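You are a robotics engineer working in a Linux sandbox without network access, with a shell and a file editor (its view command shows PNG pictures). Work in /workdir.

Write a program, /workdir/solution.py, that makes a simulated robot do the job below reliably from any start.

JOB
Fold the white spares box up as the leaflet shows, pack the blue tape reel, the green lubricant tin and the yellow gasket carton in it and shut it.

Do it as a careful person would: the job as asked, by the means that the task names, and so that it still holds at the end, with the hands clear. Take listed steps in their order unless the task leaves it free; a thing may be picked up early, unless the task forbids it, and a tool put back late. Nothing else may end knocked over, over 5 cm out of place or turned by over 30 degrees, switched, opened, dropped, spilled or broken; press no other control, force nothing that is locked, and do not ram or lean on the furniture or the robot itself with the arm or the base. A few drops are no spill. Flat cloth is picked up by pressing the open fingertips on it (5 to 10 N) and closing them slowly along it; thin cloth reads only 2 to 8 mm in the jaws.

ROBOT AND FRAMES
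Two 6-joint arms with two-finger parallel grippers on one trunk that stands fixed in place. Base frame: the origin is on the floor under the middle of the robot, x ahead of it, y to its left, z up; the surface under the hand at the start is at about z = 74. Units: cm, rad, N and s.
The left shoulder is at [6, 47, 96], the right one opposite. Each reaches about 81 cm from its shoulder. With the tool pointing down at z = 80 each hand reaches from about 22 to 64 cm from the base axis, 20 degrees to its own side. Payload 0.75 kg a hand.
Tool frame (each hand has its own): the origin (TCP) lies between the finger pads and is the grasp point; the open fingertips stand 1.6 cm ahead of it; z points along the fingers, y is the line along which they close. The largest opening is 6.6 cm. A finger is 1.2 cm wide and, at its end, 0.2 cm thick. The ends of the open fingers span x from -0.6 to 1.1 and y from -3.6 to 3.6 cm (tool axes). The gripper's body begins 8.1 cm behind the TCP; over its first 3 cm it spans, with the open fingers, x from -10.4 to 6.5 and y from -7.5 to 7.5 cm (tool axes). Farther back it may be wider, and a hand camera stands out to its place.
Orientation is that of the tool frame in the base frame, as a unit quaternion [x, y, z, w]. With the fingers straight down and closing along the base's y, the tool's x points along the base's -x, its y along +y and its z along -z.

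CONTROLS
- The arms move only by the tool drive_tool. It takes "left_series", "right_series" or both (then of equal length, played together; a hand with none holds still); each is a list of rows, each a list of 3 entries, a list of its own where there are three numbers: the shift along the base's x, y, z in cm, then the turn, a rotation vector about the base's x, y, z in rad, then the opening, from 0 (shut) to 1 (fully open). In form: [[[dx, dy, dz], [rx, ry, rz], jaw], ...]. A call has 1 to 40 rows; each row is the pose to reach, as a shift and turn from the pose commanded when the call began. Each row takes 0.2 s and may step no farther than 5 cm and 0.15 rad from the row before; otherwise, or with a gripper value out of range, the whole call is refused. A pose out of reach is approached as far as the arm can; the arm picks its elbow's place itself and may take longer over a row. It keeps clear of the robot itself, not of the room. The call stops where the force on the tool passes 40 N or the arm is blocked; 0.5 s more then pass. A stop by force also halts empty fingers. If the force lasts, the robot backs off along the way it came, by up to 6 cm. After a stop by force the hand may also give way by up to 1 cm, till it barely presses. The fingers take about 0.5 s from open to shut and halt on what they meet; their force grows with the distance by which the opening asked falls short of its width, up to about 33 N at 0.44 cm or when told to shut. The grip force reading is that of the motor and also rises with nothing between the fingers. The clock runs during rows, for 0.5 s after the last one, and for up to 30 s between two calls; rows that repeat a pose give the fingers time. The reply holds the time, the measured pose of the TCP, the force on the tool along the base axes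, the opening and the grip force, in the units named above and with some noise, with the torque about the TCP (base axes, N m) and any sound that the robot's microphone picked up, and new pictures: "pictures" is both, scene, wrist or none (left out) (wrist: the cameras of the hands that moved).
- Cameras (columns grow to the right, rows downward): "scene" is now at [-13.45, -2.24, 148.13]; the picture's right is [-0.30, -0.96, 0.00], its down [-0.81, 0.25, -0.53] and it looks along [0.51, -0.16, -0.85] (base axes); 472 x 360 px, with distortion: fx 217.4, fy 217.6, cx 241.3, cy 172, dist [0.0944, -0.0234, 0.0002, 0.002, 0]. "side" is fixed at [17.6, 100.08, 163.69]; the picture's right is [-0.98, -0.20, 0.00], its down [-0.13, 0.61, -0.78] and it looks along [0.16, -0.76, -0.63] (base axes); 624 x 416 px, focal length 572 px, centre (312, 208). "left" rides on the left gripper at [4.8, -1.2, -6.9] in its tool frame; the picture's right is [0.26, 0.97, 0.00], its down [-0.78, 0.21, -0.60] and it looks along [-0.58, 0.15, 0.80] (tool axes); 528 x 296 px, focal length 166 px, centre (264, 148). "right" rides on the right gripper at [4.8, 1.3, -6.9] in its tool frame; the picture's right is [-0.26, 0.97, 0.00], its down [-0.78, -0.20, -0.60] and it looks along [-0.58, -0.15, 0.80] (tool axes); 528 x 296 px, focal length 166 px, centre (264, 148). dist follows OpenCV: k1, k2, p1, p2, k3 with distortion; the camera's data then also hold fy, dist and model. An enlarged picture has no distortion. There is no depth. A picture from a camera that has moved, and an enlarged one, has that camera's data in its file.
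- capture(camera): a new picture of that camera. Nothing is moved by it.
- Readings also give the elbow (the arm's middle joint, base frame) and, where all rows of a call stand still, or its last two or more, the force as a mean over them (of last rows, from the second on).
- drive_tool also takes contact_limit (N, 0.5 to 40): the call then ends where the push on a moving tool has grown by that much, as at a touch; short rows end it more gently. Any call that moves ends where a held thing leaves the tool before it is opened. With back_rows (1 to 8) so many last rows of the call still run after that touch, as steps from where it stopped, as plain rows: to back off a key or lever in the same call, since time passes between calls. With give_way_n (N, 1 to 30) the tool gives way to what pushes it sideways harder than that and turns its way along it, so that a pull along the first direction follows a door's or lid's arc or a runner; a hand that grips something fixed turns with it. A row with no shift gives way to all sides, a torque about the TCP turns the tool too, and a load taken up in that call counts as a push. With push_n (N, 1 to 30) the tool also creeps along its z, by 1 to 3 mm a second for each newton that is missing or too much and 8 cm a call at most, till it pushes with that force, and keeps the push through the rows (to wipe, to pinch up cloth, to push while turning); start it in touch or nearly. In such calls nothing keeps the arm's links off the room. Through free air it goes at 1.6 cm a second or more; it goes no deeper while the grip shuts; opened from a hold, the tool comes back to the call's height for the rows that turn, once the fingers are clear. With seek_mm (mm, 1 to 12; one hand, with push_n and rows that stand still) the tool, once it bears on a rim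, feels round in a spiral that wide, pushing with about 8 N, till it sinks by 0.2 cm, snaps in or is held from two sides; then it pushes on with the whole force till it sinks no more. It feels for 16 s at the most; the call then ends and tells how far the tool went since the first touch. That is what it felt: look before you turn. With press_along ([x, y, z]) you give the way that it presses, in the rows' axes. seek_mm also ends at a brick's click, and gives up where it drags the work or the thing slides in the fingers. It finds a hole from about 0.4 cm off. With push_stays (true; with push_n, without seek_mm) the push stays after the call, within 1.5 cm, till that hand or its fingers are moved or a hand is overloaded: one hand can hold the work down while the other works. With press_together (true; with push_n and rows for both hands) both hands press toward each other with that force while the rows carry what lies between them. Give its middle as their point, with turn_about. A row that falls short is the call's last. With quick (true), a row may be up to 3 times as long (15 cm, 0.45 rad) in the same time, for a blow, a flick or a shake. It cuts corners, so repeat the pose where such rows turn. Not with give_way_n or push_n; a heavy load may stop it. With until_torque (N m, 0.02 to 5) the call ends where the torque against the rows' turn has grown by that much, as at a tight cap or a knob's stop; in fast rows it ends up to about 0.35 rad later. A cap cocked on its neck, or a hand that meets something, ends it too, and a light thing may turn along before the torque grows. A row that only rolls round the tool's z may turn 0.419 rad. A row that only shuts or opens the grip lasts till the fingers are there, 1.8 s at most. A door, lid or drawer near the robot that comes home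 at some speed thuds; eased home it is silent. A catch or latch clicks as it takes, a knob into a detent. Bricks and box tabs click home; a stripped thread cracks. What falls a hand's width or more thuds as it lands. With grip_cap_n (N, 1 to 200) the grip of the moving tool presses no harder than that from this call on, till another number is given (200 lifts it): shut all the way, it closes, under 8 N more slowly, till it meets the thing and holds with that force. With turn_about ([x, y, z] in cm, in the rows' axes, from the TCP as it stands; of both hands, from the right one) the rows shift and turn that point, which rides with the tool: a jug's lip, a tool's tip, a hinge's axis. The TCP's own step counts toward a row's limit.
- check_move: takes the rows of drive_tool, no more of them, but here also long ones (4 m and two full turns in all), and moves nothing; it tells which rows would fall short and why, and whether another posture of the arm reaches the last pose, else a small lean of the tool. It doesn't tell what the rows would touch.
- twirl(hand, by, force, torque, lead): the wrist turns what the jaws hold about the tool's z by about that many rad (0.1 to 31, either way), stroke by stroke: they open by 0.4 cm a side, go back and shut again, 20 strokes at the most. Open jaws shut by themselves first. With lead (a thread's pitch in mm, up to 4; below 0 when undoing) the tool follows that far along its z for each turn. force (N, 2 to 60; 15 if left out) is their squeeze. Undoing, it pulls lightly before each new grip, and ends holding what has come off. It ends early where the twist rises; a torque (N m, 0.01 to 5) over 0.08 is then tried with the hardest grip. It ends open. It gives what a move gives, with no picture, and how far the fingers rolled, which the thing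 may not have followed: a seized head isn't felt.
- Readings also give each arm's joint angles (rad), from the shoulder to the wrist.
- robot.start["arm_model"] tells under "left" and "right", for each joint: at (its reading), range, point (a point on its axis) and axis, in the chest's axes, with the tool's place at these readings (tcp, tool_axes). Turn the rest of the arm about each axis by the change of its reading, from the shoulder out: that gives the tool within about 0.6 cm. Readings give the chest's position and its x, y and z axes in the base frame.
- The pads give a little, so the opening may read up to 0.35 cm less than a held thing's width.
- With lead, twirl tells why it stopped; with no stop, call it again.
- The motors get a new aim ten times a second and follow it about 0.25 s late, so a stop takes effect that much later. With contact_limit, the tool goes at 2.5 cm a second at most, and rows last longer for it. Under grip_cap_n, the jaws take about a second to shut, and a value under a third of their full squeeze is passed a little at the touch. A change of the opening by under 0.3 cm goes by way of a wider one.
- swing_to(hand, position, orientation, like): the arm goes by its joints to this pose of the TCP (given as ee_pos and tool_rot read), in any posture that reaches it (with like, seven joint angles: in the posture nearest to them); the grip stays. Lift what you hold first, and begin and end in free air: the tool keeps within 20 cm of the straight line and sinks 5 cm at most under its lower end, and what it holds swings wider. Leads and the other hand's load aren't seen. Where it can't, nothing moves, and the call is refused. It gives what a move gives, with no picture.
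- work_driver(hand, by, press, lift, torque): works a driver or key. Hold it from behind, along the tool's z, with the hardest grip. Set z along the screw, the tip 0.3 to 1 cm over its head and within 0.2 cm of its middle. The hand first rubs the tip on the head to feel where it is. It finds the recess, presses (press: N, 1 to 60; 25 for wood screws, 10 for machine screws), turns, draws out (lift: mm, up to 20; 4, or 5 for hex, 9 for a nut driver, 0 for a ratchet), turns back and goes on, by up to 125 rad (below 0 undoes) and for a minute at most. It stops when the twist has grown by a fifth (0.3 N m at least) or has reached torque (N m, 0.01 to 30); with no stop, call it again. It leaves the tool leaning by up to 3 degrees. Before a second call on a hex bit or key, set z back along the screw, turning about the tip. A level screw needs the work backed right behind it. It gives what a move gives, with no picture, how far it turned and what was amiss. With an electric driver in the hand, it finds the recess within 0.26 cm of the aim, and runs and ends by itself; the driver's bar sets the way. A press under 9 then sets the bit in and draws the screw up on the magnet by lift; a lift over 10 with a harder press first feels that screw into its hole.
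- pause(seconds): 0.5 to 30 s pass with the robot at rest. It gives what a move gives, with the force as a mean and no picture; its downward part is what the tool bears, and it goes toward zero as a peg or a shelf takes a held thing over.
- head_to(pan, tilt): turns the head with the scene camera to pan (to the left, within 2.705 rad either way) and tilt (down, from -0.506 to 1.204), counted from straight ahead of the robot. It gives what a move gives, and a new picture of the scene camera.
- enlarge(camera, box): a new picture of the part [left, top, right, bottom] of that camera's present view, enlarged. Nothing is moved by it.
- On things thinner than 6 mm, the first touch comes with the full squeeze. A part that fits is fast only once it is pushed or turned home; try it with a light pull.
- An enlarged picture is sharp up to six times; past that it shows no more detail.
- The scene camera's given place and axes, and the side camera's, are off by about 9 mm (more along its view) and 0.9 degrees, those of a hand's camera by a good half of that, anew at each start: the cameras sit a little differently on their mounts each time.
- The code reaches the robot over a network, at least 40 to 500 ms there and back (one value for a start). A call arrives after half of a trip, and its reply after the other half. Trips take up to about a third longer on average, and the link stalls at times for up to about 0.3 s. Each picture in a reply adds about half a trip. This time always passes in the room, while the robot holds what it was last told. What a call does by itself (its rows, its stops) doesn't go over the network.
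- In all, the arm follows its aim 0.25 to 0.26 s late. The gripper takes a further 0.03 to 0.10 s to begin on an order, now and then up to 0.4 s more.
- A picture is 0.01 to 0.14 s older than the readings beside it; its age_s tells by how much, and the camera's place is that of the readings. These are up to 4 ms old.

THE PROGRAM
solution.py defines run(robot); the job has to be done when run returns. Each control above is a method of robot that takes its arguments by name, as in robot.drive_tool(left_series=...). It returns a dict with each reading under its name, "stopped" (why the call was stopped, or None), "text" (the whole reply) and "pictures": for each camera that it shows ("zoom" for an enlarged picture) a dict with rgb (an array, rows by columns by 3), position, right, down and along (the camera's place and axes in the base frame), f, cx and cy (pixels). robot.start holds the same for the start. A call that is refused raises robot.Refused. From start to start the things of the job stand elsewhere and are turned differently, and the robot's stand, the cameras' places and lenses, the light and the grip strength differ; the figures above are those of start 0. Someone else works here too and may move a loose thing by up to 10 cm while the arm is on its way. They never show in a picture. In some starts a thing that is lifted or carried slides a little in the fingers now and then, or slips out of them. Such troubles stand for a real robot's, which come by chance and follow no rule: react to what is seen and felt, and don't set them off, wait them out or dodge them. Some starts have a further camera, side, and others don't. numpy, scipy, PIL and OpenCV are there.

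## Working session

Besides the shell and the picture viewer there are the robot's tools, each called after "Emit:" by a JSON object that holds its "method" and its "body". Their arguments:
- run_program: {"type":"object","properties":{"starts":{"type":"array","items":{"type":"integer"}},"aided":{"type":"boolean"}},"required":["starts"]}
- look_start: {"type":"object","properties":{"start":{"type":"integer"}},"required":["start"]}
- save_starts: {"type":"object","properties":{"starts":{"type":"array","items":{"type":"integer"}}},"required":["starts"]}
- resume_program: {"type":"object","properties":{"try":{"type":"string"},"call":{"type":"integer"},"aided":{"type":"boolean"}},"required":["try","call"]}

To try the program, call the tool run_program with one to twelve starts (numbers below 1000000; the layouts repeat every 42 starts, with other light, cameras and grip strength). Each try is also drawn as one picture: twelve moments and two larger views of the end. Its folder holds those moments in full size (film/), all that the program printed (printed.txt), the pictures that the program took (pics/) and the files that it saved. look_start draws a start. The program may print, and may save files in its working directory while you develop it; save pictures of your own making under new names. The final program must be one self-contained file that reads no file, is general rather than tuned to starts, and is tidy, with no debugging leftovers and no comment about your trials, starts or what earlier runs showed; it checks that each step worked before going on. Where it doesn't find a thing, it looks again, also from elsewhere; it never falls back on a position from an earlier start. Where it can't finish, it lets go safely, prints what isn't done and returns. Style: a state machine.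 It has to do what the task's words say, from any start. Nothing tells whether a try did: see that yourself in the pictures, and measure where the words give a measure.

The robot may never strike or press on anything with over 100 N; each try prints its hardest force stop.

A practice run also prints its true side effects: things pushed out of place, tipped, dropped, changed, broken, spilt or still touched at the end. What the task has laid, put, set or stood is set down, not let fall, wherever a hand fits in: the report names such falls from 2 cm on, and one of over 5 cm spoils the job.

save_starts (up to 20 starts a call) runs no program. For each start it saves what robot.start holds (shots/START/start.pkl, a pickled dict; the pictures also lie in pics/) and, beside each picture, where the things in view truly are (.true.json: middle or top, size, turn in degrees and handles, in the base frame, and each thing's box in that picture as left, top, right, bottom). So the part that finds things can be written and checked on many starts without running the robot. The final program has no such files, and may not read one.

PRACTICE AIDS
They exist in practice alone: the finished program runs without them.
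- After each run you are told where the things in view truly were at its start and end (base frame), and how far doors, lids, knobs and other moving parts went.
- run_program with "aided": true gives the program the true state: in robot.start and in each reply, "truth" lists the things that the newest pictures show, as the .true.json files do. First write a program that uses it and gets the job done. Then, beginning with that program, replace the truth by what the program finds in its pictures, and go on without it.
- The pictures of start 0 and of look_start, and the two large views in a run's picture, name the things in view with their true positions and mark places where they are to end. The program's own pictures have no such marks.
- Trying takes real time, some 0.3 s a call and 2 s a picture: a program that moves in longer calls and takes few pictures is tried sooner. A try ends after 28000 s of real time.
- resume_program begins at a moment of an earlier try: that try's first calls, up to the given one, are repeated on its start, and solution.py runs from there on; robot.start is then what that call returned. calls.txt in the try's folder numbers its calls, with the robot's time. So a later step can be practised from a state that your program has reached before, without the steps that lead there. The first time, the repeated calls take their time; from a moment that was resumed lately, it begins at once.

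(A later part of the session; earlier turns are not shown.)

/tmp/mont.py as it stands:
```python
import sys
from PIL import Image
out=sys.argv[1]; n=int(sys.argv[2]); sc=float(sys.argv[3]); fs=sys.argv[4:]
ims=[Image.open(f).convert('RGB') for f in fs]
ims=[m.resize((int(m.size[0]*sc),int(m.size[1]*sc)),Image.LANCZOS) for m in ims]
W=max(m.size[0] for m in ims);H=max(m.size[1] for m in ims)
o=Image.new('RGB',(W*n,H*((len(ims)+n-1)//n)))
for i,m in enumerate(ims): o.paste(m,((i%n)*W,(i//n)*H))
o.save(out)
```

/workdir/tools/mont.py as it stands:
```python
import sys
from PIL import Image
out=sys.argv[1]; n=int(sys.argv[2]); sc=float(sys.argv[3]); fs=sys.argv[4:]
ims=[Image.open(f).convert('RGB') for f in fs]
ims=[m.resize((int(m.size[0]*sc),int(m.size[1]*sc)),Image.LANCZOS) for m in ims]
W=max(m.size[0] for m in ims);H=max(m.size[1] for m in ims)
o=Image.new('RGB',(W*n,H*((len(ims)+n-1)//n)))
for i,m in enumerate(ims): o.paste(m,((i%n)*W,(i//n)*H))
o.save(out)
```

```bash
cd /workdir; cat src/arm.py src/work.py
```

```text
# ---------------------------------------------------------------- arms
JOINTS = [0, 1, 3, 4, 5, 6]
STIFFNESS = np.array([43, 265, 227, 10.4, 37, 10.4]) * 100      # of the joints, N cm / rad
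FRICTION = np.array([4, 10, 6, 3, 2.4, 5.5]) / 1000             # how far a moving joint trails its command, rad
WEIGHT, WEIGHT_BACK = 9.3, 20.6                                 # the hand sags under this load, so far behind its tips


class Arm:
    """One arm: its kinematics, what was last commanded, and how its readings differ from the truth."""

    def __init__(self, start, hand):
        model = start['arm_model'][hand]
        chest, origin = np.array(start['chest axes']).T, np.array(start['chest position'])
        self.hand = hand
        self.home = np.array(model['at'])[JOINTS]
        self.limits = np.array(model['range'])[JOINTS] + [0.04, -0.04]
        self.points = np.array(model['point'])[JOINTS] @ chest.T + origin
        self.axes = np.array([unit(chest @ a) for a in np.array(model['axis'])[JOINTS]])
        self.R0 = Rot.from_matrix(chest @ np.array(model['tool_axes']).T).as_matrix()
        self.p0 = chest @ model['tcp'] + origin + self.R0 @ TIP
        self.offsets = np.zeros(6)      # true joint angles less their readings
        self.mount = np.zeros(6)        # true hand camera less its given place, in tool axes
        self.read(start)
        self.jaw = min(1.0, self.width / OPENING)
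        self.restart()

    def read(self, reply):
        self.q = np.array(reply[self.hand + '_joint angles'])[JOINTS] + self.offsets
        self.width = reply[self.hand + '_gripper_width']
        self.force = np.array(reply.get(self.hand + '_mean force', reply[self.hand + '_wrist_force']))
        self.tip, self.R = self.forward(self.q)[:2]

    def restart(self):
        """Begins anew from the measured pose, in which the hand is taken to bear on nothing."""
        self.goal = self.q.copy()
        self.trail = np.zeros(6)
        self.push, self.pushing = np.zeros(3), 0
        self.sent = self.command(self.q)

    def torques(self, q, force, at):
        return self.jacobian(q).T @ np.r_[force, np.cross(self.forward(q)[1] @ at, force)]

    def command(self, q, width=0.0):
        """The joint angles to command, so that the hand is at the true posture q and the finger `pushing` pushes."""
        load = self.torques(q, self.push, [0, self.pushing * width / 2, 0]) + self.torques(q, [0, 0, WEIGHT], [0, 0, -WEIGHT_BACK])
        return q - self.offsets + self.trail * FRICTION + load / STIFFNESS

    def advance(self, q):
        self.trail = np.clip(self.trail + (q - self.goal) / 0.002, -1, 1)
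        self.goal = q.copy()

    def forward(self, q):
        """Fingertip place, tool axes, and the joints' places and axes."""
        R, t, points, dirs = np.eye(3), np.zeros(3), [], []
        for point, axis, angle in zip(self.points, self.axes, q - self.home):
            points.append(R @ point + t)
            dirs.append(R @ axis)
            step = turn(axis * angle)
            t, R = t + R @ (point - step @ point), R @ step
        return R @ self.p0 + t, R @ self.R0, np.array(points), np.array(dirs)

    def jacobian(self, q):
        tip, _, points, dirs = self.forward(q)
        return np.r_[np.cross(dirs, tip - points).T, dirs.T]

    def solve(self, tip, R, seed):
        """Joint angles near the seed for this pose, or None."""
        q = np.array(seed, float)
        for _ in range(50):
            p, S, points, dirs = self.forward(q)
            error = np.r_[tip - p, 20 * rotvec(R @ S.T)]
            if np.linalg.norm(error) < 0.02:
                return q
            J = np.r_[np.cross(dirs, p - points).T, 20 * dirs.T]
            step = np.linalg.solve(J.T @ J + 0.5 * np.eye(6), J.T @ error)
            q = np.clip(q + step * min(1, 0.4 / np.abs(step).max()), *self.limits.T)
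        return None

    def posture(self, tip, R):
        """Joint angles for this pose with the elbow up and the forearm rolled least, or None."""
        wrist = tip - R[:, 2] * np.linalg.norm(self.p0 - self.points[4]) - self.points[1]
        if np.linalg.norm(wrist) > 60.0:
            return None
        was = self.points[4] - self.points[1]
        seed = np.array([0, 0.6, 1.3, 0, 1.0, 0])
        seed[0] = self.home[0] + self.axes[0, 2] * (np.arctan2(wrist[1], wrist[0]) - np.arctan2(was[1], was[0]))
        S, dirs = self.forward(seed)[1::2]
        x = S.T @ R[:, 0]
        seed[5] = np.clip(np.arctan2(x[1], x[0]) * np.sign(dirs[5] @ S[:, 2]), -2.9, 2.9)
        return self.solve(tip, R, seed)

    def finger(self, side):
        """The tip of the finger on the tool's +y (1) or -y (-1) side."""
        return self.tip + side * self.width / 2 * self.R[:, 1]

    def view(self, pic, q=None, slack=(0.12, 0.005), offsets=None):
        """The hand camera's picture, placed where the camera truly is."""
        q = self.q if q is None else q
        tip, R = self.forward(q)[:2]
        read_tip, read_R = self.forward(q - self.offsets)[:2]
        view = View(pic, slack, tip)
        mount = turn(self.mount[3:])
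        view.R = R @ mount @ read_R.T @ view.R
        view.eye = tip + R @ (self.mount[:3] + mount @ read_R.T @ (view.eye - read_tip))
        return view


class Rig:
    """Both arms. Moves are given as true joint angles."""

    def __init__(self, robot):
        self.robot = robot
        self.arms = {hand: Arm(robot.start, hand) for hand in HANDS}
        self.reply, self.clicks = robot.start, 0

    def take(self, reply):
        self.reply = reply
        self.clicks += sum(line.count('click') for line in reply.get('text', '').splitlines() if line.startswith('heard'))
        for arm in self.arms.values():
            arm.read(reply)
        return reply

    def play(self, series, **options):
        """Plays {arm: [(joint angles to command, jaw), ...]}; returns why it was stopped, or None."""
        count = max(len(rows) for rows in series.values())
        for first in range(0, count, 40):
            for arm, rows in series.items():
                rows = (rows + rows[-1:] * count)[first:min(first + 40, count)]
                tip0, R0 = arm.forward(arm.sent)[:2]
                out = []
                for q, jaw in rows:
                    tip, R = arm.forward(q)[:2]
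                    shift = tip - tip0 - (R - R0) @ TIP
                    out.append([shift.tolist(), rotvec(R @ R0.T).tolist(), float(np.clip(jaw, 0, 1))])
                options[arm.hand + '_series'] = out
                arm.sent, arm.jaw = rows[-1][0].copy(), rows[-1][1]
            stopped = self.take(self.robot.drive_tool(**options))['stopped']
            if stopped:
                for arm in self.arms.values():
                    if arm in series or 'force' in stopped:
                        arm.restart()
                return stopped
        return None

    def rows(self, arm, path, widths, pushes, step, hold=0):
        """Rows (joint angles to command, jaw) through true postures, none much longer than `step`."""
        def split(q0, q1, size):
            (p0, R0), (p1, R1) = arm.forward(q0)[:2], arm.forward(q1)[:2]
            n = int(np.ceil(max(np.linalg.norm(p1 - p0) / size, np.linalg.norm(rotvec(R1 @ R0.T)) / min(0.11, 0.06 * size),
                                np.abs(q1 - q0).max() / min(0.1, 0.06 * size), 1)))
            return [q0 + (q1 - q0) * i / n for i in range(1, n + 1)]

        rows = [(arm.sent, arm.jaw)]
        for waypoint, width, arm.push in zip(path, np.broadcast_to(widths, len(path)), np.broadcast_to(pushes, (len(path), 3))):
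            commands, was = [rows[-1][0]], rows[-1][1] * OPENING
            for q in split(arm.goal, waypoint, step):
                arm.advance(q)
                commands += split(commands[-1], arm.command(q, width or arm.width), step + 0.5)
            stages = max(1, int(abs(width - was) / 0.5))      # the jaw is quicker than the arm, so it follows in stages
            shares = np.floor(np.linspace(0, stages, len(commands))[1:]) / stages
            rows += [(c, (was + share * (width - was)) / OPENING) for c, share in zip(commands[1:], shares)]
        return rows[1:] + rows[-1:] * hold

    def line(self, arm, poses, seed=None):
        """True joint angles along straight lines through these (tip, R); R may be None to keep it."""
        q = arm.goal if seed is None else seed
        out = []
        for tip, R in poses:
            p0, R0 = arm.forward(q)[:2]
            R = R0 if R is None else R
            spin = rotvec(R @ R0.T)
            n = int(np.ceil(max(np.linalg.norm(tip - p0) / 2.0, np.linalg.norm(spin) / 0.1, 1)))
            for i in range(1, n + 1):
                q = arm.solve(p0 + (tip - p0) * i / n, turn(spin * i / n) @ R0, q)
                if q is None:
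                    raise Failed(f'the {arm.hand} hand cannot reach {np.round(tip, 1)}')
                out.append(q)
        return out

    def follow(self, arm, path, step=1.0, width=None, push=None, hold=0, **options):
        """Goes through true joint angles; the opening to ask and the push are one for all or one for each."""
        rows = self.rows(arm, path, arm.jaw * OPENING if width is None else width, arm.push if push is None else push, step, hold)
        return self.play({arm: rows}, **options)

    def move(self, arm, *poses, **options):
        return self.follow(arm, self.line(arm, poses), **options)

    def shift(self, arm, by, **options):
        return self.move(arm, (arm.forward(arm.goal)[0] + by, None), **options)

    def anchor(self, arm):
        """Takes the measured posture for the goal of the command that stands."""
        arm.goal = arm.q.copy()
        arm.sent = arm.command(arm.q, arm.width)

    def settle(self, arm, within=0.12, tries=3):
        """Leads the command on till the fingertips are at their goal."""
        goal = arm.goal
        tip, R = arm.forward(goal)[:2]
        for _ in range(tries):
            if max(np.linalg.norm(tip - arm.tip), 8 * np.linalg.norm(rotvec(R @ arm.R.T))) < within:
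                return True
            self.anchor(arm)
            self.follow(arm, [goal])
        return False

    def grip(self, arm, width, hold=1, **options):
        return self.follow(arm, [arm.goal], width=width, hold=hold, **options)

    def bear(self, arm, force, finger=0, **options):
        """Lets the fingertips, or the one on this side, push with this force where they are."""
        arm.trail = np.clip(arm.trail + arm.torques(arm.goal, force - arm.push, np.zeros(3)) / STIFFNESS / FRICTION, -1, 1)
        arm.push, arm.pushing = np.array(force, float), finger
        return self.follow(arm, [arm.goal], **options)


# ---------------------------------------------------------------- working at the box
UP, U, V = np.eye(3)[[2, 0, 1]]
DOWN = axes(-UP, -U)
TOO_DEAR = 25.0


def straddle(out, tilt, side, sway=0, swing=0):
    """Tool axes with the finger on this side of the tool toward `out`, and higher than the other by the tilt.

    The hand sways about the line of the tips and swings about the upright (degrees)."""
    t, s, w = np.radians([tilt, sway, swing])
    y = out * np.cos(t) + UP * np.sin(t)
    z = turn(y * s) @ (out * np.sin(t) - UP * np.cos(t))
    return turn(UP * w) @ np.c_[np.cross(side * y, z), side * y, z]


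def finger_at(point, R, finger, width=OPENING):
    """The pose in which the fingertip on this side is at the point."""
    return point - finger * width / 2 * R[:, 1], R


def back_off(pose, by):
    return pose[0] - by * pose[1][:, 2], pose[1]


def raised(pose, by):
    return pose[0] + by * UP, pose[1]


class Bench:
    """The robot together with what it knows of the box. Places are in the box frame unless named otherwise."""

    def __init__(self, robot):
        self.robot = robot
        self.rig = Rig(robot)
        self.left, self.right = (self.rig.arms[h] for h in HANDS)
        self.box = self.cal = self.scene = None

    def rest(self, arm):
        return arm.posture(np.array([30, 42 if arm is self.left else -42, 102.0]), DOWN)

    def park(self, *arms):
        for arm in arms or (self.left, self.right):
            if np.abs(arm.goal - self.rest(arm)).max() > 0.15:
                self.travel(arm, self.rest(arm), OPENING)

    def enlarge(self, points, margin=10):
        px = self.scene.project(points)
        size = np.array(self.scene.rgb.shape[1::-1])
        low, high = np.clip(px.min(0) - margin, 0, size - 20), np.clip(px.max(0) + margin, 20, size)
        return self.robot.enlarge(camera='scene', box=[int(v) for v in (*low, *high)])['pictures']['zoom']

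    def calibrate(self):
        rig = self.rig
        self.park()
        self.scene = View(rig.take(self.robot.head_to(pan=0.25, tilt=0.95))['pictures']['scene'])
        self.box, score = find_blank(self.scene)
        outline = np.c_[SAMPLES[:, 1:3], np.zeros(len(SAMPLES))]
        self.cal = cal = Calibration(rig, self.box, self.enlarge(self.box.world(outline)))
        cal.refine([0])
        for arm in rig.arms.values():
            mounts = []
            for q in cal.postures(arm, 5):
                rig.follow(arm, [q], step=3.5, hold=1, pictures='wrist')
                cal.add(arm, rig.reply['pictures'][arm.hand])
                if len(mounts) < 2:
                    pic = self.robot.enlarge(camera=arm.hand, box=[164, 60, 364, 172])['pictures']['zoom']
                    mount, share = camera_on_fingers(arm, pic)
                    if share > 0.85:
                        mounts.append(mount)
                        cal.fingers[arm.hand] = np.mean(mounts, 0)
                cal.refine([len(cal.shots) - 1])
            self.park(arm)
        print(cal.refine())

    # -- poses in the box frame
    def pose(self, tip, R=None):
        return self.box.world(tip), None if R is None else self.box.R @ R

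    def tip(self, arm, finger=0):
        return self.box.local(arm.finger(finger))

    def other(self, arm):
        return self.right if arm is self.left else self.left

    def hand_cost(self, poses, card):
        """What it costs to have the hand's body in these poses, near the table, the stand or the card's points."""
        gaps = [min(clearance(*pose), block_gap(card, pose)) for pose in (self.pose(*pose) for pose in poses)]
        return np.exp((1.0 - min(gaps)) / 0.35)

    def arm_cost(self, arm, poses):
        """How badly the arm would do with these poses, and its postures in them."""
        path = [arm.posture(*self.pose(*poses[0]))]
        for pose in poses[1:]:
            path.append(None if path[-1] is None else arm.solve(*self.pose(*pose), path[-1]))
        if path[-1] is None:
            return np.inf, None
        q = np.array(path)
        margins = np.abs(arm.limits - q[..., None]).min(2) / [0.05, 0.06, 0.1, 0.2, 0.1, 0.3]
        costs = (3 * np.exp(-margins).sum(1) + np.exp((0.65 - q[:, 2]) / 0.15) + np.exp((0.3 - np.abs(q[:, 4])) / 0.1)
                 + (q[:, 3] / 2) ** 2)
        return costs.max() + 0.5 * np.abs(np.diff(q[:, 3])).sum(), q

    def rank(self, options, card, count=1):
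        """The cheapest of the options (cost, arm, poses, choice), each as (cost, arm, poses, choice, postures)."""
        options = sorted(((cost + self.hand_cost(poses, card), *rest, poses, choice) for cost, *rest, poses, choice in options),
                         key=lambda o: o[0])
        best = []
        for cost, arm, poses, choice in options:
            if cost > (best[-1][0] if len(best) == count else TOO_DEAR):
                break
            more, path = self.arm_cost(arm, poses)
            if cost + more < TOO_DEAR:
                best = sorted(best + [(cost + more, arm, poses, choice, path)], key=lambda o: o[0])[:count]
        return best

    def arm_gap(self, arm, q, width, other_q, other_width):
        """How far two arms in these postures stay apart."""
        a, b = arm.forward(q), self.other(arm).forward(other_q)
        forearms = [np.linspace(m[2][2], m[2][4], 9) for m in (a, b)]
        return min(hand_gap(a[:2], width, b[:2], other_width), block_gap(forearms[0], b[:2]) - 4, block_gap(forearms[1], a[:2]) - 4,
                   np.linalg.norm(forearms[0][:, None] - forearms[1], axis=2).min() - 8)

    def room(self, arm, q, width, card):
        """How far the arm in this posture stays from everything."""
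        other, pose = self.other(arm), arm.forward(q)[:2]
        return min(clearance(*pose), block_gap(card, pose, np.vstack([BLOCKS, finger_blocks(width)])), pose[0][2] - TABLE - 2.5,
                   self.arm_gap(arm, q, width, other.q, other.width))

    def travel(self, arm, q, width=None):
        """Goes by the joints to a posture in free air, by way of higher ones if need be."""
        width = arm.jaw * OPENING if width is None else width
        card = self.box.outline() if self.box else np.zeros((1, 3))
        wide = max(width, arm.width)

        def lifted(posture, by):
            return posture - by * np.array([0, 0.02, 0, 0, 0, 0])

        ways = [[q]] + [[lifted(arm.goal, by), lifted(q, by), q] for by in (5, 10, 18)]
        ways += [[lifted(arm.goal, by), self.rest(arm), lifted(q, by), q] for by in (0, 10)]
        needed = min(1.5, self.room(arm, q, wide, card) - 0.3, self.room(arm, arm.goal, wide, card) - 0.3)
        best = (-np.inf, None)
        for way in ways:
            stops = [arm.goal] + way
            room = min(self.room(arm, p, wide, card) for a, b in zip(stops, stops[1:])
                       for p in np.linspace(a, b, int(np.abs(b - a).max() / 0.1) + 2))
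            best = max(best, (room, way), key=lambda b: b[0])
            if room >= needed:
                break
        if len(best[1]) > 1: print('   travel via', len(best[1]), round(best[0], 1), round(needed, 1))
        stopped = self.rig.follow(arm, best[1], step=3.5, width=width, push=np.zeros(3), hold=1)
        self.rig.anchor(arm)
        if stopped:
            raise Failed(f'the {arm.hand} hand met something on its way')

    def go(self, arm, *poses, **options):
        return self.rig.move(arm, *[self.pose(*pose) for pose in poses], **options)

    def trace(self, arm, poses, widths=None, pushes=None, **options):
        """Goes through poses that lie close together, each with its opening and push."""
        path = [arm.goal]
        for pose in poses:
            path.append(self.rig.line(arm, [self.pose(*pose)], path[-1])[-1])
        return self.rig.follow(arm, path[1:], width=widths, push=None if pushes is None else pushes @ self.box.R.T, **options)

    def bear(self, arm, force, finger=0, **options):
        return self.rig.bear(arm, self.box.R @ np.array(force, float), finger, **options)

    def leave(self, arm, by=6.0):
        """Draws the hand back along its fingers and up."""
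        self.rig.anchor(arm)
        self.rig.move(arm, (arm.tip + 0.5 * UP - 0.5 * arm.R[:, 2], None), (arm.tip + by * (0.6 * UP - 0.7 * arm.R[:, 2]), None),
                      step=2, push=np.zeros(3))
```

```bash
cd /workdir; cat src/find.py src/calib.py src/dbg.py; cat /tmp/e.py; cat tools/p.sh tools/zm.sh tools/feas.py tools/dev.py
```

```text
# ---------------------------------------------------------------- finding the blank
MAP_X, MAP_Y, MAP_STEP = (5.0, 80.0), (-40.0, 65.0), 0.25


def map_points(height):
    x, y = np.meshgrid(np.arange(*MAP_X, MAP_STEP), np.arange(*MAP_Y, MAP_STEP), indexing='ij')
    return np.dstack([x, y, np.full_like(x, height)])


def find_blank(view):
    """The flat blank, as the turn and place at which its outline best parts white from table brown."""
    px = view.project(map_points(TABLE + CARD))
    light, brown = view.sample(view.light, px), view.sample(view.brown, px)
    seen = view.inside(px)
    white_level = np.percentile(light[seen], 95)
    white = (light > white_level - 0.45) & seen
    table = (brown > np.median(brown[white]) + 0.25) & ~white & seen
    half = int(30 / MAP_STEP)
    white, table = (np.pad(m.astype(np.float32), half) for m in (white, table))
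    best = (-np.inf,)
    for yaw in np.radians(np.arange(-180, 180, 4)):
        shape = np.zeros((2 * half + 1,) * 2, np.uint8)
        for _, _, _, outline in PANELS.values():
            corners = np.array(outline) @ turn([0, 0, yaw])[:2, :2].T / MAP_STEP + half
            cv2.fillPoly(shape, [np.round(corners[:, ::-1]).astype(np.int32)], 1)
        ring = (cv2.dilate(shape, np.ones((13, 13), np.uint8)) - shape).astype(np.float32)
        shape = shape.astype(np.float32)
        score = (cv2.matchTemplate(white, 0.3 * shape - ring, cv2.TM_CCORR)
                 + cv2.matchTemplate(table, ring - 1.5 * shape, cv2.TM_CCORR))
        i, j = np.unravel_index(np.argmax(score), score.shape)
        if score[i, j] > best[0]:
            best = (score[i, j], MAP_X[0] + i * MAP_STEP, MAP_Y[0] + j * MAP_STEP, yaw)
    return Box([best[1], best[2], TABLE], best[3]), best[0] * MAP_STEP ** 2


# ---------------------------------------------------------------- clearance
# The hand's body as blocks (low and high corner), from the middle of the fingertips in tool axes.
BLOCKS = np.array([[[-2, -7.6, -12.5], [2, 7.6, -9.3]], [[2, -3, -16], [5, 3, -8.8]], [[5, -3, -16], [7.5, 3, -10]],
                   [[-10.4, -3, -16], [-2, 3, -11.5]], [[-12, -3, -17], [-10.4, 3, -13]], [[-3.5, -3.5, -24], [3.5, 3.5, -12.5]]])
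STAND_EDGE, STAND_TOP = 19.5, 85.5


def block_points(blocks, spacing=2.5):
    grids = [np.meshgrid(*[np.linspace(a, b, int((b - a) / spacing) + 2) for a, b in zip(*block)]) for block in blocks]
    return np.vstack([np.reshape(grid, (3, -1)).T for grid in grids])


BODY = block_points(BLOCKS)


@cache
def finger_blocks(width):
    return np.array([[[-0.5 - 0.17 * d, min(inner, outer), -d], [0.5 + 0.17 * d, max(inner, outer), 3.1 - d]]
                     for d in (3.1, 6.2, 9.3) for side in (-1, 1)
                     for inner, outer in [(side * width / 2, side * (width / 2 + 0.2 + min(0.33 * d, 2.4)))]])


def block_gap(points, pose, blocks=BLOCKS):
    """The least distance of the points from the blocks of a hand in this pose."""
    p = (points - pose[0]) @ pose[1]
    x, y, z = (np.maximum(blocks[:, :1, i] - p[:, i], p[:, i] - blocks[:, 1:, i]) for i in range(3))
    deepest = np.maximum(np.maximum(x, y), z).min()
    return deepest if deepest < 0 else np.sqrt((np.maximum(x, 0) ** 2 + np.maximum(y, 0) ** 2 + np.maximum(z, 0) ** 2).min())


@cache
def hand_shape(width):
    return np.vstack([BODY, block_points(finger_blocks(width), 9)]), np.vstack([BLOCKS, finger_blocks(width)])


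def hand_gap(pose, width, other_pose, other_width):
    return min(block_gap(a[0] + hand_shape(wa)[0] @ a[1].T, b, hand_shape(wb)[1])
               for a, wa, b, wb in ((pose, width, other_pose, other_width), (other_pose, other_width, pose, width)))


def clearance(tip, R):
    """How far the hand's body stays from low things on the table and from the robot's own stand."""
    p = np.vstack([tip + BODY @ R.T, tip - R[:, 2] * np.array([[0], [4], [7]])])
    stand = np.maximum(p[:, 0] - STAND_EDGE, p[:, 2] - STAND_TOP)
    return min(p[:len(BODY), 2].min() - TABLE - 2.0, stand.min())


# ---------------------------------------------------------------- calibration
def camera_on_fingers(arm, pic):
    """How far the hand camera sits from its given place, told by the open fingertips' outline, and how well that fits."""
    view = View(pic)
    tip, R = arm.forward(arm.q - arm.offsets)[:2]
    points, normals = [], []
    for side in (-1, 1):
        corners = np.array([(0.92, 0.9, -2), (0.5, 0.15, 0), (0.5, 0, 0), (-0.5, 0, 0), (-1.1, 0.14, -2)])
        corners = tip + ((corners + [0, OPENING / 2, 0]) * [1, side, 1]) @ R.T
        px = view.project(corners)
        for i in (0, 2, 3):
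            normal = unit((px[i + 1] - px[i])[::-1] * [1, -1])
            normal *= np.sign(normal @ (px[i] - px.mean(0)))
            for s in np.linspace(0.1, 0.9, 7):
                points.append(corners[i] + s * (corners[i + 1] - corners[i]))
                normals.append(normal)
    points, normals = np.array(points), np.array(normals)
    best = np.zeros(3)
    for span, step, gap in ((2.1, 0.15, 6), (0.3, 0.05, 3), (0.08, 0.016, 1.2)):
        grid = best + np.stack(np.meshgrid(*[np.arange(-span, span + 1e-6, step)] * 3), -1).reshape(-1, 3)
        px = view.project(points - (grid @ R.T)[:, None])
        rise = view.sample(view.light, px + gap * normals) - view.sample(view.light, px - gap * normals)
        score = np.tanh(rise / 0.8).mean(1)
        best = grid[np.argmax(score)]
    return best, np.mean(rise[np.argmax(score)] > 0.2)


class Calibration:
    """Joint offsets and camera mounts of both arms, from pictures of the blank while it lies still."""
    OFFSETS = np.array([0.03, 0.012, 0.012, 0.07, 0.02, 0.07])
    MOUNT = np.array([0.6, 0.6, 0.6, 0.005, 0.005, 0.005])
    SCENE = np.array([1.0, 1.0, 1.0, 0.016, 0.016, 0.016])
    NOISE = np.diag([0.08] * 3 + [0.003] * 3) ** 2

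    def __init__(self, rig, box, scene_pic):
        self.rig, self.box = rig, box
        self.shots = [(None, scene_pic, None)]
        self.scene = np.zeros(6)
        self.fingers = {}

    def add(self, arm, pic):
        self.shots.append((arm, pic, arm.q - arm.offsets))

    def scene_view(self, pic, slack=(0.05, 0.0005)):
        view = View(pic, slack)
        view.R, view.eye = turn(self.scene[3:]) @ view.R, view.eye + self.scene[:3]
        view.pivot = view.eye.copy()
        return view

    def measure(self, shot, wide):
        """What one picture says about the unknowns: (J, information, its vector, share of edges found)."""
        arm, pic, q = shot
        J = np.zeros((6, 34))
        if arm is None:
            view = self.scene_view(pic, (2.0, 0.03) if wide else (0.5, 0.01))
            J[:, 28:] = np.eye(6)
        else:
            view = arm.view(pic, q + arm.offsets, (2.0, 0.08) if wide else (0.5, 0.02))
            c = 4 + 12 * HANDS.index(arm.hand)
            J[:, c:c + 6] = arm.jacobian(q + arm.offsets)
            J[:, c + 6:c + 12] = np.kron(np.eye(2), arm.forward(q + arm.offsets)[1])
        J[:3, :3] = -np.eye(3)
        J[:, 3] = -np.r_[np.cross([0, 0, 1], view.pivot - self.box.origin), 0, 0, 1]
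        share, count, cov = fit(self.box.copy(), [view], reach=2.5 if wide else 0.6, rounds=18 if wide else 11)
        H = np.linalg.inv(cov[6:, 6:])
        seen = H - np.diag(1 / np.repeat(view.slack, 3) ** 2)
        soften = np.linalg.inv(np.eye(6) + seen @ self.NOISE)
        return J, soften @ seen, soften @ H @ view.twist, share if count > 25 else 0

    def refine(self, wide=()):
        arms = [self.rig.arms[h] for h in HANDS]
        found = [self.measure(shot, i in wide) for i, shot in enumerate(self.shots)]
        now = np.concatenate([[0, 0, self.box.origin[2] - TABLE, 0]]
                             + [np.r_[a.offsets, a.mount] for a in arms] + [self.scene])
        sigma = np.concatenate([[10, 10, 0.2, 1]] + [np.r_[self.OFFSETS, self.MOUNT]] * 2 + [self.SCENE])
        for hand, mount in self.fingers.items():
            c = 10 + 12 * HANDS.index(hand)
            now[c:c + 3] -= mount
            sigma[c:c + 3] = 0.05
        good = [f for f in found if f[3] > 0.6]
        trust = np.ones(len(good))
        for _ in range(6):
            H = np.diag(1 / sigma ** 2) + sum(k * J.T @ W @ J for k, (J, W, _, _) in zip(trust, good))
            d = np.linalg.solve(H, -now / sigma ** 2 + sum(k * J.T @ g for k, (J, _, g, _) in zip(trust, good)))
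            misfit = [(g - W @ J @ d) @ np.linalg.pinv(W, 1e-9) @ (g - W @ J @ d) for J, W, g, _ in good]
            trust = 1 / (1 + np.array(misfit) / 25)
        self.box.origin += d[:3]
        self.box.R = turn([0, 0, d[3]]) @ self.box.R
        for i, arm in enumerate(arms):
            change = d[4 + 12 * i:10 + 12 * i]
            arm.offsets, arm.goal, arm.q = arm.offsets + change, arm.goal + change, arm.q + change
            arm.tip, arm.R = arm.forward(arm.q)[:2]
            arm.mount = arm.mount + d[10 + 12 * i:16 + 12 * i]
        self.scene = self.scene + d[28:]
        return [round(float(f[3]), 2) for f in found], np.round(misfit, 0)

    def postures(self, arm, count):
        """Postures above the blank that see much of its outline and differ well from each other."""
        rng = np.random.default_rng(1)
        outline = self.box.world(np.c_[SAMPLES[:, 1:3], np.zeros(len(SAMPLES))])
        options = []
        for _ in range(1500):
            tip = np.r_[rng.uniform([30, -12], [50, 40]), TABLE + rng.uniform(7, 13)]
            a, b = rng.uniform(0, 2 * np.pi, 2)
            R = axes(lean(rng.uniform(0, 32), [np.cos(a), np.sin(a)]), [np.cos(b), np.sin(b), 0])
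            d = (outline - tip) @ R - [4.8, 0, -8.5]
            depth = d @ [-0.6, 0, 0.8]
            share = np.mean((np.abs(d[:, 1]) < 1.3 * depth) & (np.abs(d @ [-0.8, 0, -0.6] + 0.25 * depth) < 0.5 * depth))
            if share < 0.55 or clearance(tip, R) < 5 or (tip + BODY @ R.T)[:, 0].max() > 58:
                continue
            q = arm.posture(tip, R)
            if q is not None and q[2] > 0.6 and 0.35 < q[4] < 1.8 and abs(q[3]) < 1.0 and -1.2 < q[5] < 2.4:
                J = np.c_[arm.jacobian(q), np.kron(np.eye(2), R)] * np.r_[self.OFFSETS, self.MOUNT]
                options.append((q, share * J.T @ np.linalg.inv(self.NOISE) @ J, share))
            if len(options) >= 60:
                break
        if len(options) < count:
            raise Failed(f'the {arm.hand} hand cannot look at the blank')
        chosen = [max(options, key=lambda o: o[2])]
        while len(chosen) < count:
            H = np.eye(12) + sum(o[1] for o in chosen)
            chosen.append(max(options, key=lambda o: np.linalg.slogdet(H + o[1])[1]))
        return [o[0] for o in chosen]


import pickle, os
np.set_printoptions(precision=2,suppress=True,linewidth=200)
def save(o,n): pickle.dump(o,open(n+'.pkl','wb'))
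def truth(r):
    t=r.get('truth') or []
    return {x['name']:x for x in (t['things'] if isinstance(t,dict) else t)}
class Dev(Job):
    shown={}; watch=()
    def setup(s):
        key='/workdir/cache/'+'_'.join(str(v) for v in s.robot.start['right_ee_pos'])+'.pkl'
        s.cams=dict(s.robot.start['pictures']); s.T={}; s.now={}
        if not os.path.exists(key):
            s.calibrate()
            pickle.dump(([(a.offsets,a.mount) for a in (s.left,s.right)],s.cal.scene,s.box.origin,s.box.yaw,s.cal.fingers),open(key,'wb'))
        else:
            A,sc,o,yaw,fi=pickle.load(open(key,'rb'))
            for a,(off,m) in zip((s.left,s.right),A): a.offsets,a.mount=off,m; a.read(s.robot.start); a.restart()
            s.scene=View(s.rig.take(s.robot.head_to(pan=0.25,tilt=0.95))['pictures']['scene'])
            s.box=Box(o,yaw); s.cal=Calibration(s.rig,s.box,None); s.cal.scene=sc; s.cal.fingers=fi
        s.off=s.box.origin-np.r_[truth(s.robot.start)['white spares box']['centre'][:2],s.box.origin[2]] if truth(s.robot.start) else 0
        print('box',s.off,s.box.origin,np.degrees(s.box.yaw).round(1))
    def log(s,a,m=''):
        print(m,a.hand[0],*([s.tip(a,-1),s.tip(a,1)] if a.width>0.7 else [s.tip(a)]),'goal',s.box.local(a.forward(a.goal)[0]),'F',(s.box.R.T@a.force).round(0),'w',a.width,'ff',s.rig.reply[a.hand+'_finger_force'])
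    def see(s,at=(0,0,2),rad=16,cam='side'):
        v=View(s.cams[cam]) if cam=='side' else s.scene
        P=s.box.world(at); q=v.project(P); w=v.f[0]*rad/((P-v.eye)@v.R[:,2]); H,W=v.rgb.shape[:2]; h=w*H/W
        x=np.clip(q[0],w,W-w); y=np.clip(q[1],h,H-h)
        r=s.robot.enlarge(camera=cam,box=[int(x-w),int(y-h),int(x+w),int(y+h)]); s.tell(r); return r
    def tell(s,r):
        T=truth(r); s.T.update(T); b=T.get('white spares box')
        now={SHORT[n[17:]]:t['now'] for n,t in T.items() if 'now' in t and 'spares' in n}; s.now.update(now)
        if T: print('   see',b and (b['centre'],b['yaw'],b['tilt']),' '.join(f'{k} {now[k]:.{int(k in s.watch)}f}' for k in HINGES if k in now and abs(now[k])>0.6 and (k in s.watch or abs(now[k]-s.shown.get(k,0))>1.5)))
        s.shown.update({k:v for k,v in now.items() if abs(v-s.shown.get(k,0))>1.5})
    def peek(s,at=(0,0,2),rad=17):
        s.see(at,rad,'side' if 'side' in s.cams else 'scene')
    def look(s,*a,**k):
        P=s.box.world([[u,v,w] for u in(-14,14) for v in (-16,25) for w in (0,5)])
        px=s.scene.project(P); size=np.array(s.scene.rgb.shape[1::-1]); lo,hi=np.clip(px.min(0)-5,0,size-20),np.clip(px.max(0)+5,20,size)
        r=s.robot.enlarge(camera='scene',box=[int(v) for v in (*lo,*hi)]); s.tell(r); T=truth(r)
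        save((s.box.origin,s.box.R,s.box.angles,s.cal.scene,r['pictures']['zoom'],T,[(a.q,a.width,a.offsets) for a in (s.left,s.right)]),f'look{s.robot.n:03d}')
        t=T['white spares box']; s.box.angles.update(s.now); fr=panel_frames(s.box.angles)
        ax=[np.arctan2(x['axis'][1],x['axis'][0])-np.arctan2(*PANELS[SHORT[n[17:]]][2][::-1]) for n,x in T.items() if 'now' in x and 'spares' in n and SHORT[n[17:]] in('back','front','sideL','sideR','lid','flap')]
        yaw=np.angle(np.mean(np.exp(1j*np.array(ax)))) if ax else np.radians(t['yaw'])
        s.box.R=turn([0,0,yaw]); s.box.angles['tilt']=s.box.angles['back'] if t['tilt']>20 else 0
        s.box.origin=np.r_[(t['centre']-s.box.R@folded(s.box.angles,'base',0,0))[:2],s.box.origin[2]]+s.off
SHORT={'back wall':'back','left back ear':'earBL','right back ear':'earBR','left front ear':'earFL','right front ear':'earFR','left side':'sideL','right side':'sideR','lid':'lid','left lid wing':'wingL','right lid wing':'wingR','front wall':'front','wall top':'top','inner wall':'inner','lid flap':'flap'}
class Tap:
    def __init__(s,robot,n=0): s.r=robot; s.n=n; s.start=robot.start; s.Refused=robot.Refused
    def __getattr__(s,k):
        f=getattr(s.r,k)
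        def g(**a):
            s.n+=1; r=f(**a)
            for l in r.get('text','').split('\n'):
                if k!='check_move' and any(w in l for w in ('sound','hear','click','thud','short','reach','meet')): print('   SOUND',s.n,l[:200])
            if r.get('stopped'): print('   STOP',s.n,r['stopped'][:110])
            return r
        return g
def register():
    import sys,types
    m=sys.modules['sol']=types.ModuleType('sol')
    for k,v in list(globals().items()):
        if isinstance(v,type) and v.__module__ in (__name__,'sol'): v.__module__='sol'; setattr(m,k,v)
def mark(b,name):
    t=b.robot; b.robot=b.rig.robot=None
    pickle.dump((b,t.n),open(f'/workdir/cache/ck_{name}.pkl','wb')); b.robot=b.rig.robot=t; print('== mark',name,'call',t.n)
def begin(robot,name=None,cls=None):
    register()
    if name is None:
        b=(cls or Dev)(Tap(robot)); b.setup(); return b
    b,n=pickle.load(open(f'/workdir/cache/ck_{name}.pkl','rb')); b.robot=b.rig.robot=Tap(robot,n); b.rig.take(robot.start); return b
def run(robot):
    b=begin(robot,'latched'); rig=b.rig; L,Rr=b.left,b.right; robot=b.robot
    for a in (L,Rr): rig.anchor(a)
    b.watch=('back','lid'); b.look()
    b.raise_back((np.array([33,0.0]),np.radians(-30)),(np.array([27,1.0]),np.radians(-52))); b.look(); print(b.box.origin,np.degrees(b.box.yaw)); mark(b,'back')
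    b.watch=('back','lid','flap')
    if b.box.angles['tilt']<20: return
    for i in range(3):
        b.lift(TUCK); b.look()
        if b.box.angles['flap']>8: break
    mark(b,'tuck0')
    b.fold_on_lid(TUCK); b.look(); mark(b,'tuck')
#!/bin/bash
d=${RUN:-$(ls -d /workdir/runs/* | sort -V | tail -1)}
sed -n "${1:-1},${2:-999}p" $d/printed.txt | sed 's/  */ /g; s/\[ /[/g; s/ \]/]/g' | cut -c1-${3:-170}
#!/bin/bash
# montage of zooms of latest run: cols scale [first last]
d=${RUN:-$(ls -d /workdir/runs/* | sort -V | tail -1)}
python3 /workdir/tools/mont.py /tmp/m.png $1 $2 $(ls $d/pics/*${PAT:-zoom}*.png | sed -n "${3:-1},${4:-99}p")
exec(open('/workdir/tools/dev.py').read())
import builtins
class Stop(Exception): pass
class Fake:
    start=ld('/workdir/shots/31/start.pkl')
class Probe(Job):
    def pair(s,*a):
        out=[]; global print
        print=lambda *x: out.append(x)
        try: Job.pair(s,*a)
        finally: print=builtins.print
        raise Stop(out[0][3][0],out[0][2][0])
    def only(s,r,what):
        r=Job.only(s,r,what); raise Stop(r[0],r[1].hand[0])
    def log(s,*a): pass
P=Probe(Fake())
def cost(f,x,y,yaw,**ang):
    P.box=Box([x,y,74.05],np.radians(yaw),ang)
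    try: f(P)
    except Stop as e: return f'{e.args[0]:4.1f}{e.args[1]}'
    except Failed: return '  -  '
import pickle, os, time, glob, sys, json
for _f in ('head','vision','arm','find','calib','work','steps'):
    if os.path.exists(f'/workdir/src/{_f}.py'): exec(open(f'/workdir/src/{_f}.py').read())
np.set_printoptions(precision=2,suppress=True,linewidth=200)
def draw(box,view,sc=1.5):
    im=cv2.resize(view.rgb,None,fx=sc,fy=sc,interpolation=cv2.INTER_CUBIC)
    k,w,px,n,t=visible_edges(box,view)
    for p,tt in zip(px,t): cv2.circle(im,tuple(np.round(((p+.5)*sc-.5)*8).astype(int)),9,(255,0,0) if tt else (0,90,255),-1,cv2.LINE_AA,3)
    return im
def sheet(ims,n,out='/tmp/m.png'):
    H=max(i.shape[0] for i in ims);W=max(i.shape[1] for i in ims)
    o=np.zeros((H*((len(ims)+n-1)//n),W*n,3),np.uint8)
    for i,m in enumerate(ims): o[(i//n)*H:(i//n)*H+m.shape[0],(i%n)*W:(i%n)*W+m.shape[1]]=m
    cv2.imwrite(out,o[...,::-1])
def ld(f): return pickle.load(open(f,'rb'))
def truth0(s):
    seen={}
    for f in glob.glob(f'/workdir/shots/{s}/pics/*.true.json'):
        for t in json.load(open(f))['things']: seen[t['name']]=t
    return seen
```

```bash
cd /workdir; ls runs | tail -5; ls runs/069_start31 runs/069_start31/pics | head -80; cat runs/069_start31/printed.txt | tail -40; ls start0/pics shots/31 shots/31/pics
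```

```text
065_start31
066_start31
067_start31
068_start31
069_start31
runs/069_start31:
calls.txt
film
film.png
look358.pkl
look386.pkl
look400.pkl
look417.pkl
look439.pkl
pics
printed.txt
solution.py

runs/069_start31/pics:
412_zoom.json
412_zoom.png
413_zoom.json
413_zoom.png
423_zoom.json
423_zoom.png
425_zoom.json
425_zoom.png
427_zoom.json
427_zoom.png
429_zoom.json
429_zoom.png
431_zoom.json
431_zoom.png
433_zoom.json
433_zoom.png
442_zoom.json
442_zoom.png
451_zoom.json
451_zoom.png
453_zoom.json
453_zoom.png
456_zoom.json
456_zoom.png
467_zoom.json
467_zoom.png
469_zoom.json
469_zoom.png
471_zoom.json
471_zoom.png
474_zoom.json
474_zoom.png
493_zoom.json
493_zoom.png
497_zoom.json
497_zoom.png
   see ([33.0, 1.5, 78.0], -30.0, 31) earBL 77 back 20.6 lid 10.7
 l [-0.04 -3.   11.45] [ 0.06 -2.84  9.41] goal [ 0.27 -3.29 10.87] F [-5.  2. 12.] w 2.05 ff 23.6
   see ([34.1, 3.9, 78.5], -31.0, 48) earBL 85 back 48.0
 l [ 1.31 -0.82 12.33] [ 1.35 -0.79 10.71] goal [ 1.68 -0.95 11.64] F [ 1. -7. 24.] w 1.62 ff 22.9
   see ([34.6, 4.8, 79.3], -31.0, 60) earBR 88 back 60.6
 l [ 3.35  2.27 12.56] [ 3.35  2.27 11.45] goal [ 3.14  1.48 11.73] F [-8.  6. 30.] w 1.11 ff 22.7
   see ([35.4, 6.2, 79.9], -31.0, 77) earBL 88 back 77.6
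 l [ 4.69  3.94 12.12] [ 4.69  3.95 11.23] goal [ 3.85  3.13 12.01] F [-3.  7. 24.] w 0.89 ff 22.9
   see ([36.1, 6.8, 80.0], -30.0, 88) earBR 89 back 88.3
 l [-7.18 -3.81 10.69] [-6.72 -3.48 10.01] goal [-6.47 -3.41 10.14] F [ 3. -6.  4.] w 0.89 ff 23.0
   see ([27.6, 2.5, 78.3], -55.0, 45) back 45.1
[26.55  1.28 74.07] -54.534736023696546
== mark back call 386
   lift flap left 0.5 [ 0.   19.7   0.28] 1 0
 l [-0.08 19.76  0.22] [-0.01 25.07 -0.07] goal [-0.01 22.37  0.09] F [ 2. -2. 25.] w 5.31 ff 0.0
 l [-0.08 19.76  0.22] [-0.01 25.07 -0.07] goal [-0.01 22.37  0.09] F [ 2. -2. 25.] w 5.31 ff 0.0
 l [-0.05 19.96  0.26] [ 0.01 24.63 -0.01] goal [-0.01 22.37  0.09] F [-2. -2. 25.] w 4.68 ff 17.6
 l [-0.   18.35  0.3 ] [-0.33 22.96  0.7 ] goal [-0.05 22.24  0.68] F [ 2. 12. 19.] w 4.64 ff 16.3
   see ([27.1, 0.2, 78.1], -50.0, 41) back 41.4 flap 11.6
 l [-0.23 18.54  0.25] goal [-0.05 22.09  1.14] F [ 5.  2. 12.] w 0.02 ff 1.4
   see ([27.2, 0.5, 78.0], -50.0, 41) back 41.2 flap 4.6
   see ([27.6, 2.0, 78.0], -52.0, 40) back 40.7 lid -0.7 flap 3.9
   lift flap left 0.5 [ 0.   19.7   0.28] 1 0
 l [-0.24 19.67  0.23] [-0.15 24.97 -0.06] goal [-0.01 22.37  0.09] F [-4. -3. 29.] w 5.31 ff 0.0
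 l [-0.24 19.67  0.23] [-0.15 24.97 -0.06] goal [-0.01 22.37  0.09] F [-4. -3. 29.] w 5.31 ff 0.0
 l [-0.18 19.92  0.27] [-0.09 24.75  0.  ] goal [-0.01 22.37  0.09] F [-5. -2. 30.] w 4.83 ff 16.8
 l [-0.12 18.82  0.3 ] [-0.43 23.57  0.77] goal [-0.18 22.28  0.7 ] F [ 3. 14. 22.] w 4.78 ff 15.9
   see ([28.0, 0.2, 78.0], -48.0, 40) back 40.2 flap 16.8
 l [-0.12 19.08  0.25] [-0.46 23.29  1.55] goal [-0.18 22.12  1.17] F [-1. 10. 26.] w 4.42 ff 16.2
   see ([28.0, 0.2, 78.0], -48.0, 40) back 40.2 flap 32.2
 l [-0.24 19.99  0.37] [-0.39 22.72  1.98] goal [-0.18 21.74  1.5 ] F [-1. -2. 24.] w 3.18 ff 18.1
   see ([27.7, 0.0, 77.9], -48.0, 40) back 40.0 flap 37.8
   see ([27.7, 0.1, 77.9], -48.0, 40) back 40.0 flap 15.0
== mark tuck0 call 417
   pair fold the flap left [1.7 0.5 1.1 3.1] [2 1 0] hold [ 3.   14.    0.43] [-0.46  0.26 -0.85] 5.0
[73 r2.6][157 r7.2]   STOP 433 stopped in row 13 (left hand): the force on the tool passed its limit at 42 N (the readings are from after the
 l [-3.34 14.56  3.88] [-2.65 19.14  0.45] goal [-3.05 16.81  2.15] F [-4. -1.  2.] w 5.76 ff 0.0
   see ([27.8, -0.1, 77.9], -48.0, 40) back 39.9 flap 44.9
   see ([27.7, -0.1, 77.9], -48.0, 40) back 39.9 flap 47.8
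== mark tuck call 439
shots/31:
pics
start.pkl

shots/31/pics:
000_left.json
000_left.png
000_left.true.json
000_right.json
000_right.png
000_right.true.json
000_scene.json
000_scene.png
000_scene.true.json
000_side.json
000_side.png
000_side.true.json

start0/pics:
000_left.json
000_left.png
000_right.json
000_right.png
000_scene.json
000_scene.png
000_side.json
000_side.png
```

```bash
cd /workdir; ls pics | head -50; tools/zm.sh 3 0.7 16 19; cat shots/31/pics/000_scene.true.json | head -c 3500
```

```text
{"time_s": 0.0, "things": [{"name": "white spares box", "centre": [33.6, -0.5, 74.1], "size": [18.3, 11.8, 0.3], "yaw": -74.0, "tilt": 0, "foot_top_z": [74.0, 74.3], "box": [174, 190, 222, 231]}, {"name": "blue tape reel", "centre": [49.9, -18.2, 74.8], "size": [5.0, 5.0, 1.6], "yaw": -95.0, "tilt": 0, "foot_top_z": [74.0, 75.6], "box": [218, 168, 227, 177]}, {"name": "white spares box inside", "top": [33.7, -0.5, 74.3], "size": [15.6, 8.1], "yaw": -74.0}, {"name": "green lubricant tin", "centre": [34.8, -20.5, 74.9], "size": [4.4, 4.4, 1.7], "yaw": -124.0, "tilt": 0, "foot_top_z": [74.0, 75.7], "box": [232, 187, 241, 197]}, {"name": "yellow gasket carton", "centre": [58.3, -18.8, 74.9], "size": [6.2, 4.2, 1.8], "yaw": 120.0, "tilt": 0, "foot_top_z": [74.0, 75.8], "box": [212, 157, 225, 168]}, {"name": "black diffuser", "centre": [36.1, -34.2, 75.2], "size": [4.7, 4.7, 2.4], "yaw": -90.0, "tilt": 0, "foot_top_z": [74.0, 76.4], "box": [255, 177, 264, 186]}, {"name": "black diffuser", "centre": [27.3, -34.2, 75.2], "size": [4.7, 4.7, 2.4], "yaw": -90.0, "tilt": 0, "foot_top_z": [74.0, 76.4], "box": [263, 189, 273, 199]}, {"name": "black diffuser", "centre": [44.9, -34.2, 75.2], "size": [4.7, 4.7, 2.4], "yaw": -90.0, "tilt": 0, "foot_top_z": [74.0, 76.4], "box": [248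, 166, 257, 174]}, {"name": "white spares box back wall", "centre": [41.3, 1.8, 74.1], "moves": "turns", "axis": [0.28, -0.96, 0.0], "pivot": [39.2, 1.1, 74.1], "now": -0.0, "shut_open": [90.0, 0.0], "box": [171, 185, 208, 211]}, {"name": "white spares box left side", "centre": [30.4, 10.3, 74.1], "moves": "turns", "axis": [0.96, 0.28, 0.0], "pivot": [31.0, 8.3, 74.1], "now": 0.0, "shut_open": [90.0, 0.0], "box": [166, 212, 187, 236]}, {"name": "white spares box left back ear", "centre": [38.1, 12.6, 74.1], "handles": [[40.0, 12.2, 74.1]], "moves": "turns", "axis": [0.28, -0.96, 0.0], "pivot": [35.7, 12.0, 74.1], "now": 0.0, "shut_open": [90.0, 0.0], "box": [164, 205, 174, 217]}, {"name": "cream impeller", "centre": [36.1, -43.0, 75.0], "size": [3.6, 3.6, 2.0], "yaw": -73.0, "tilt": 0, "foot_top_z": [74.0, 76.0], "box": [271, 174, 277, 180]}, {"name": "white spares box front wall", "centre": [25.8, -2.8, 74.1], "moves": "turns", "axis": [-0.28, 0.96, 0.0], "pivot": [27.9, -2.2, 74.1], "now": -0.0, "shut_open": [90.0, 0.0], "box": [187, 206, 227, 236]}, {"name": "white spares box left front ear", "centre": [22.4, 8.0, 74.1], "handles": [[20.7, 6.5, 74.1]], "moves": "turns", "axis": [-0.28, 0.96, 0.0], "pivot": [25.0, 8.8, 74.1], "now": -0.0, "shut_open": [90.0, 0.0], "box": [178, 231, 190, 241]}, {"name": "white spares box wall top", "centre": [23.4, -3.5, 74.1], "moves": "turns", "axis": [-0.28, 0.96, 0.0], "pivot": [23.8, -3.4, 74.1], "now": -0.0, "shut_open": [90.0, 0.0], "box": [200, 213, 227, 232]}, {"name": "cream impeller", "centre": [27.3, -43.0, 75.0], "size": [3.6, 3.6, 2.0], "yaw": -90.0, "tilt": 0, "foot_top_z": [74.0, 76.0], "box": [279, 186, 287, 193]}]}
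```

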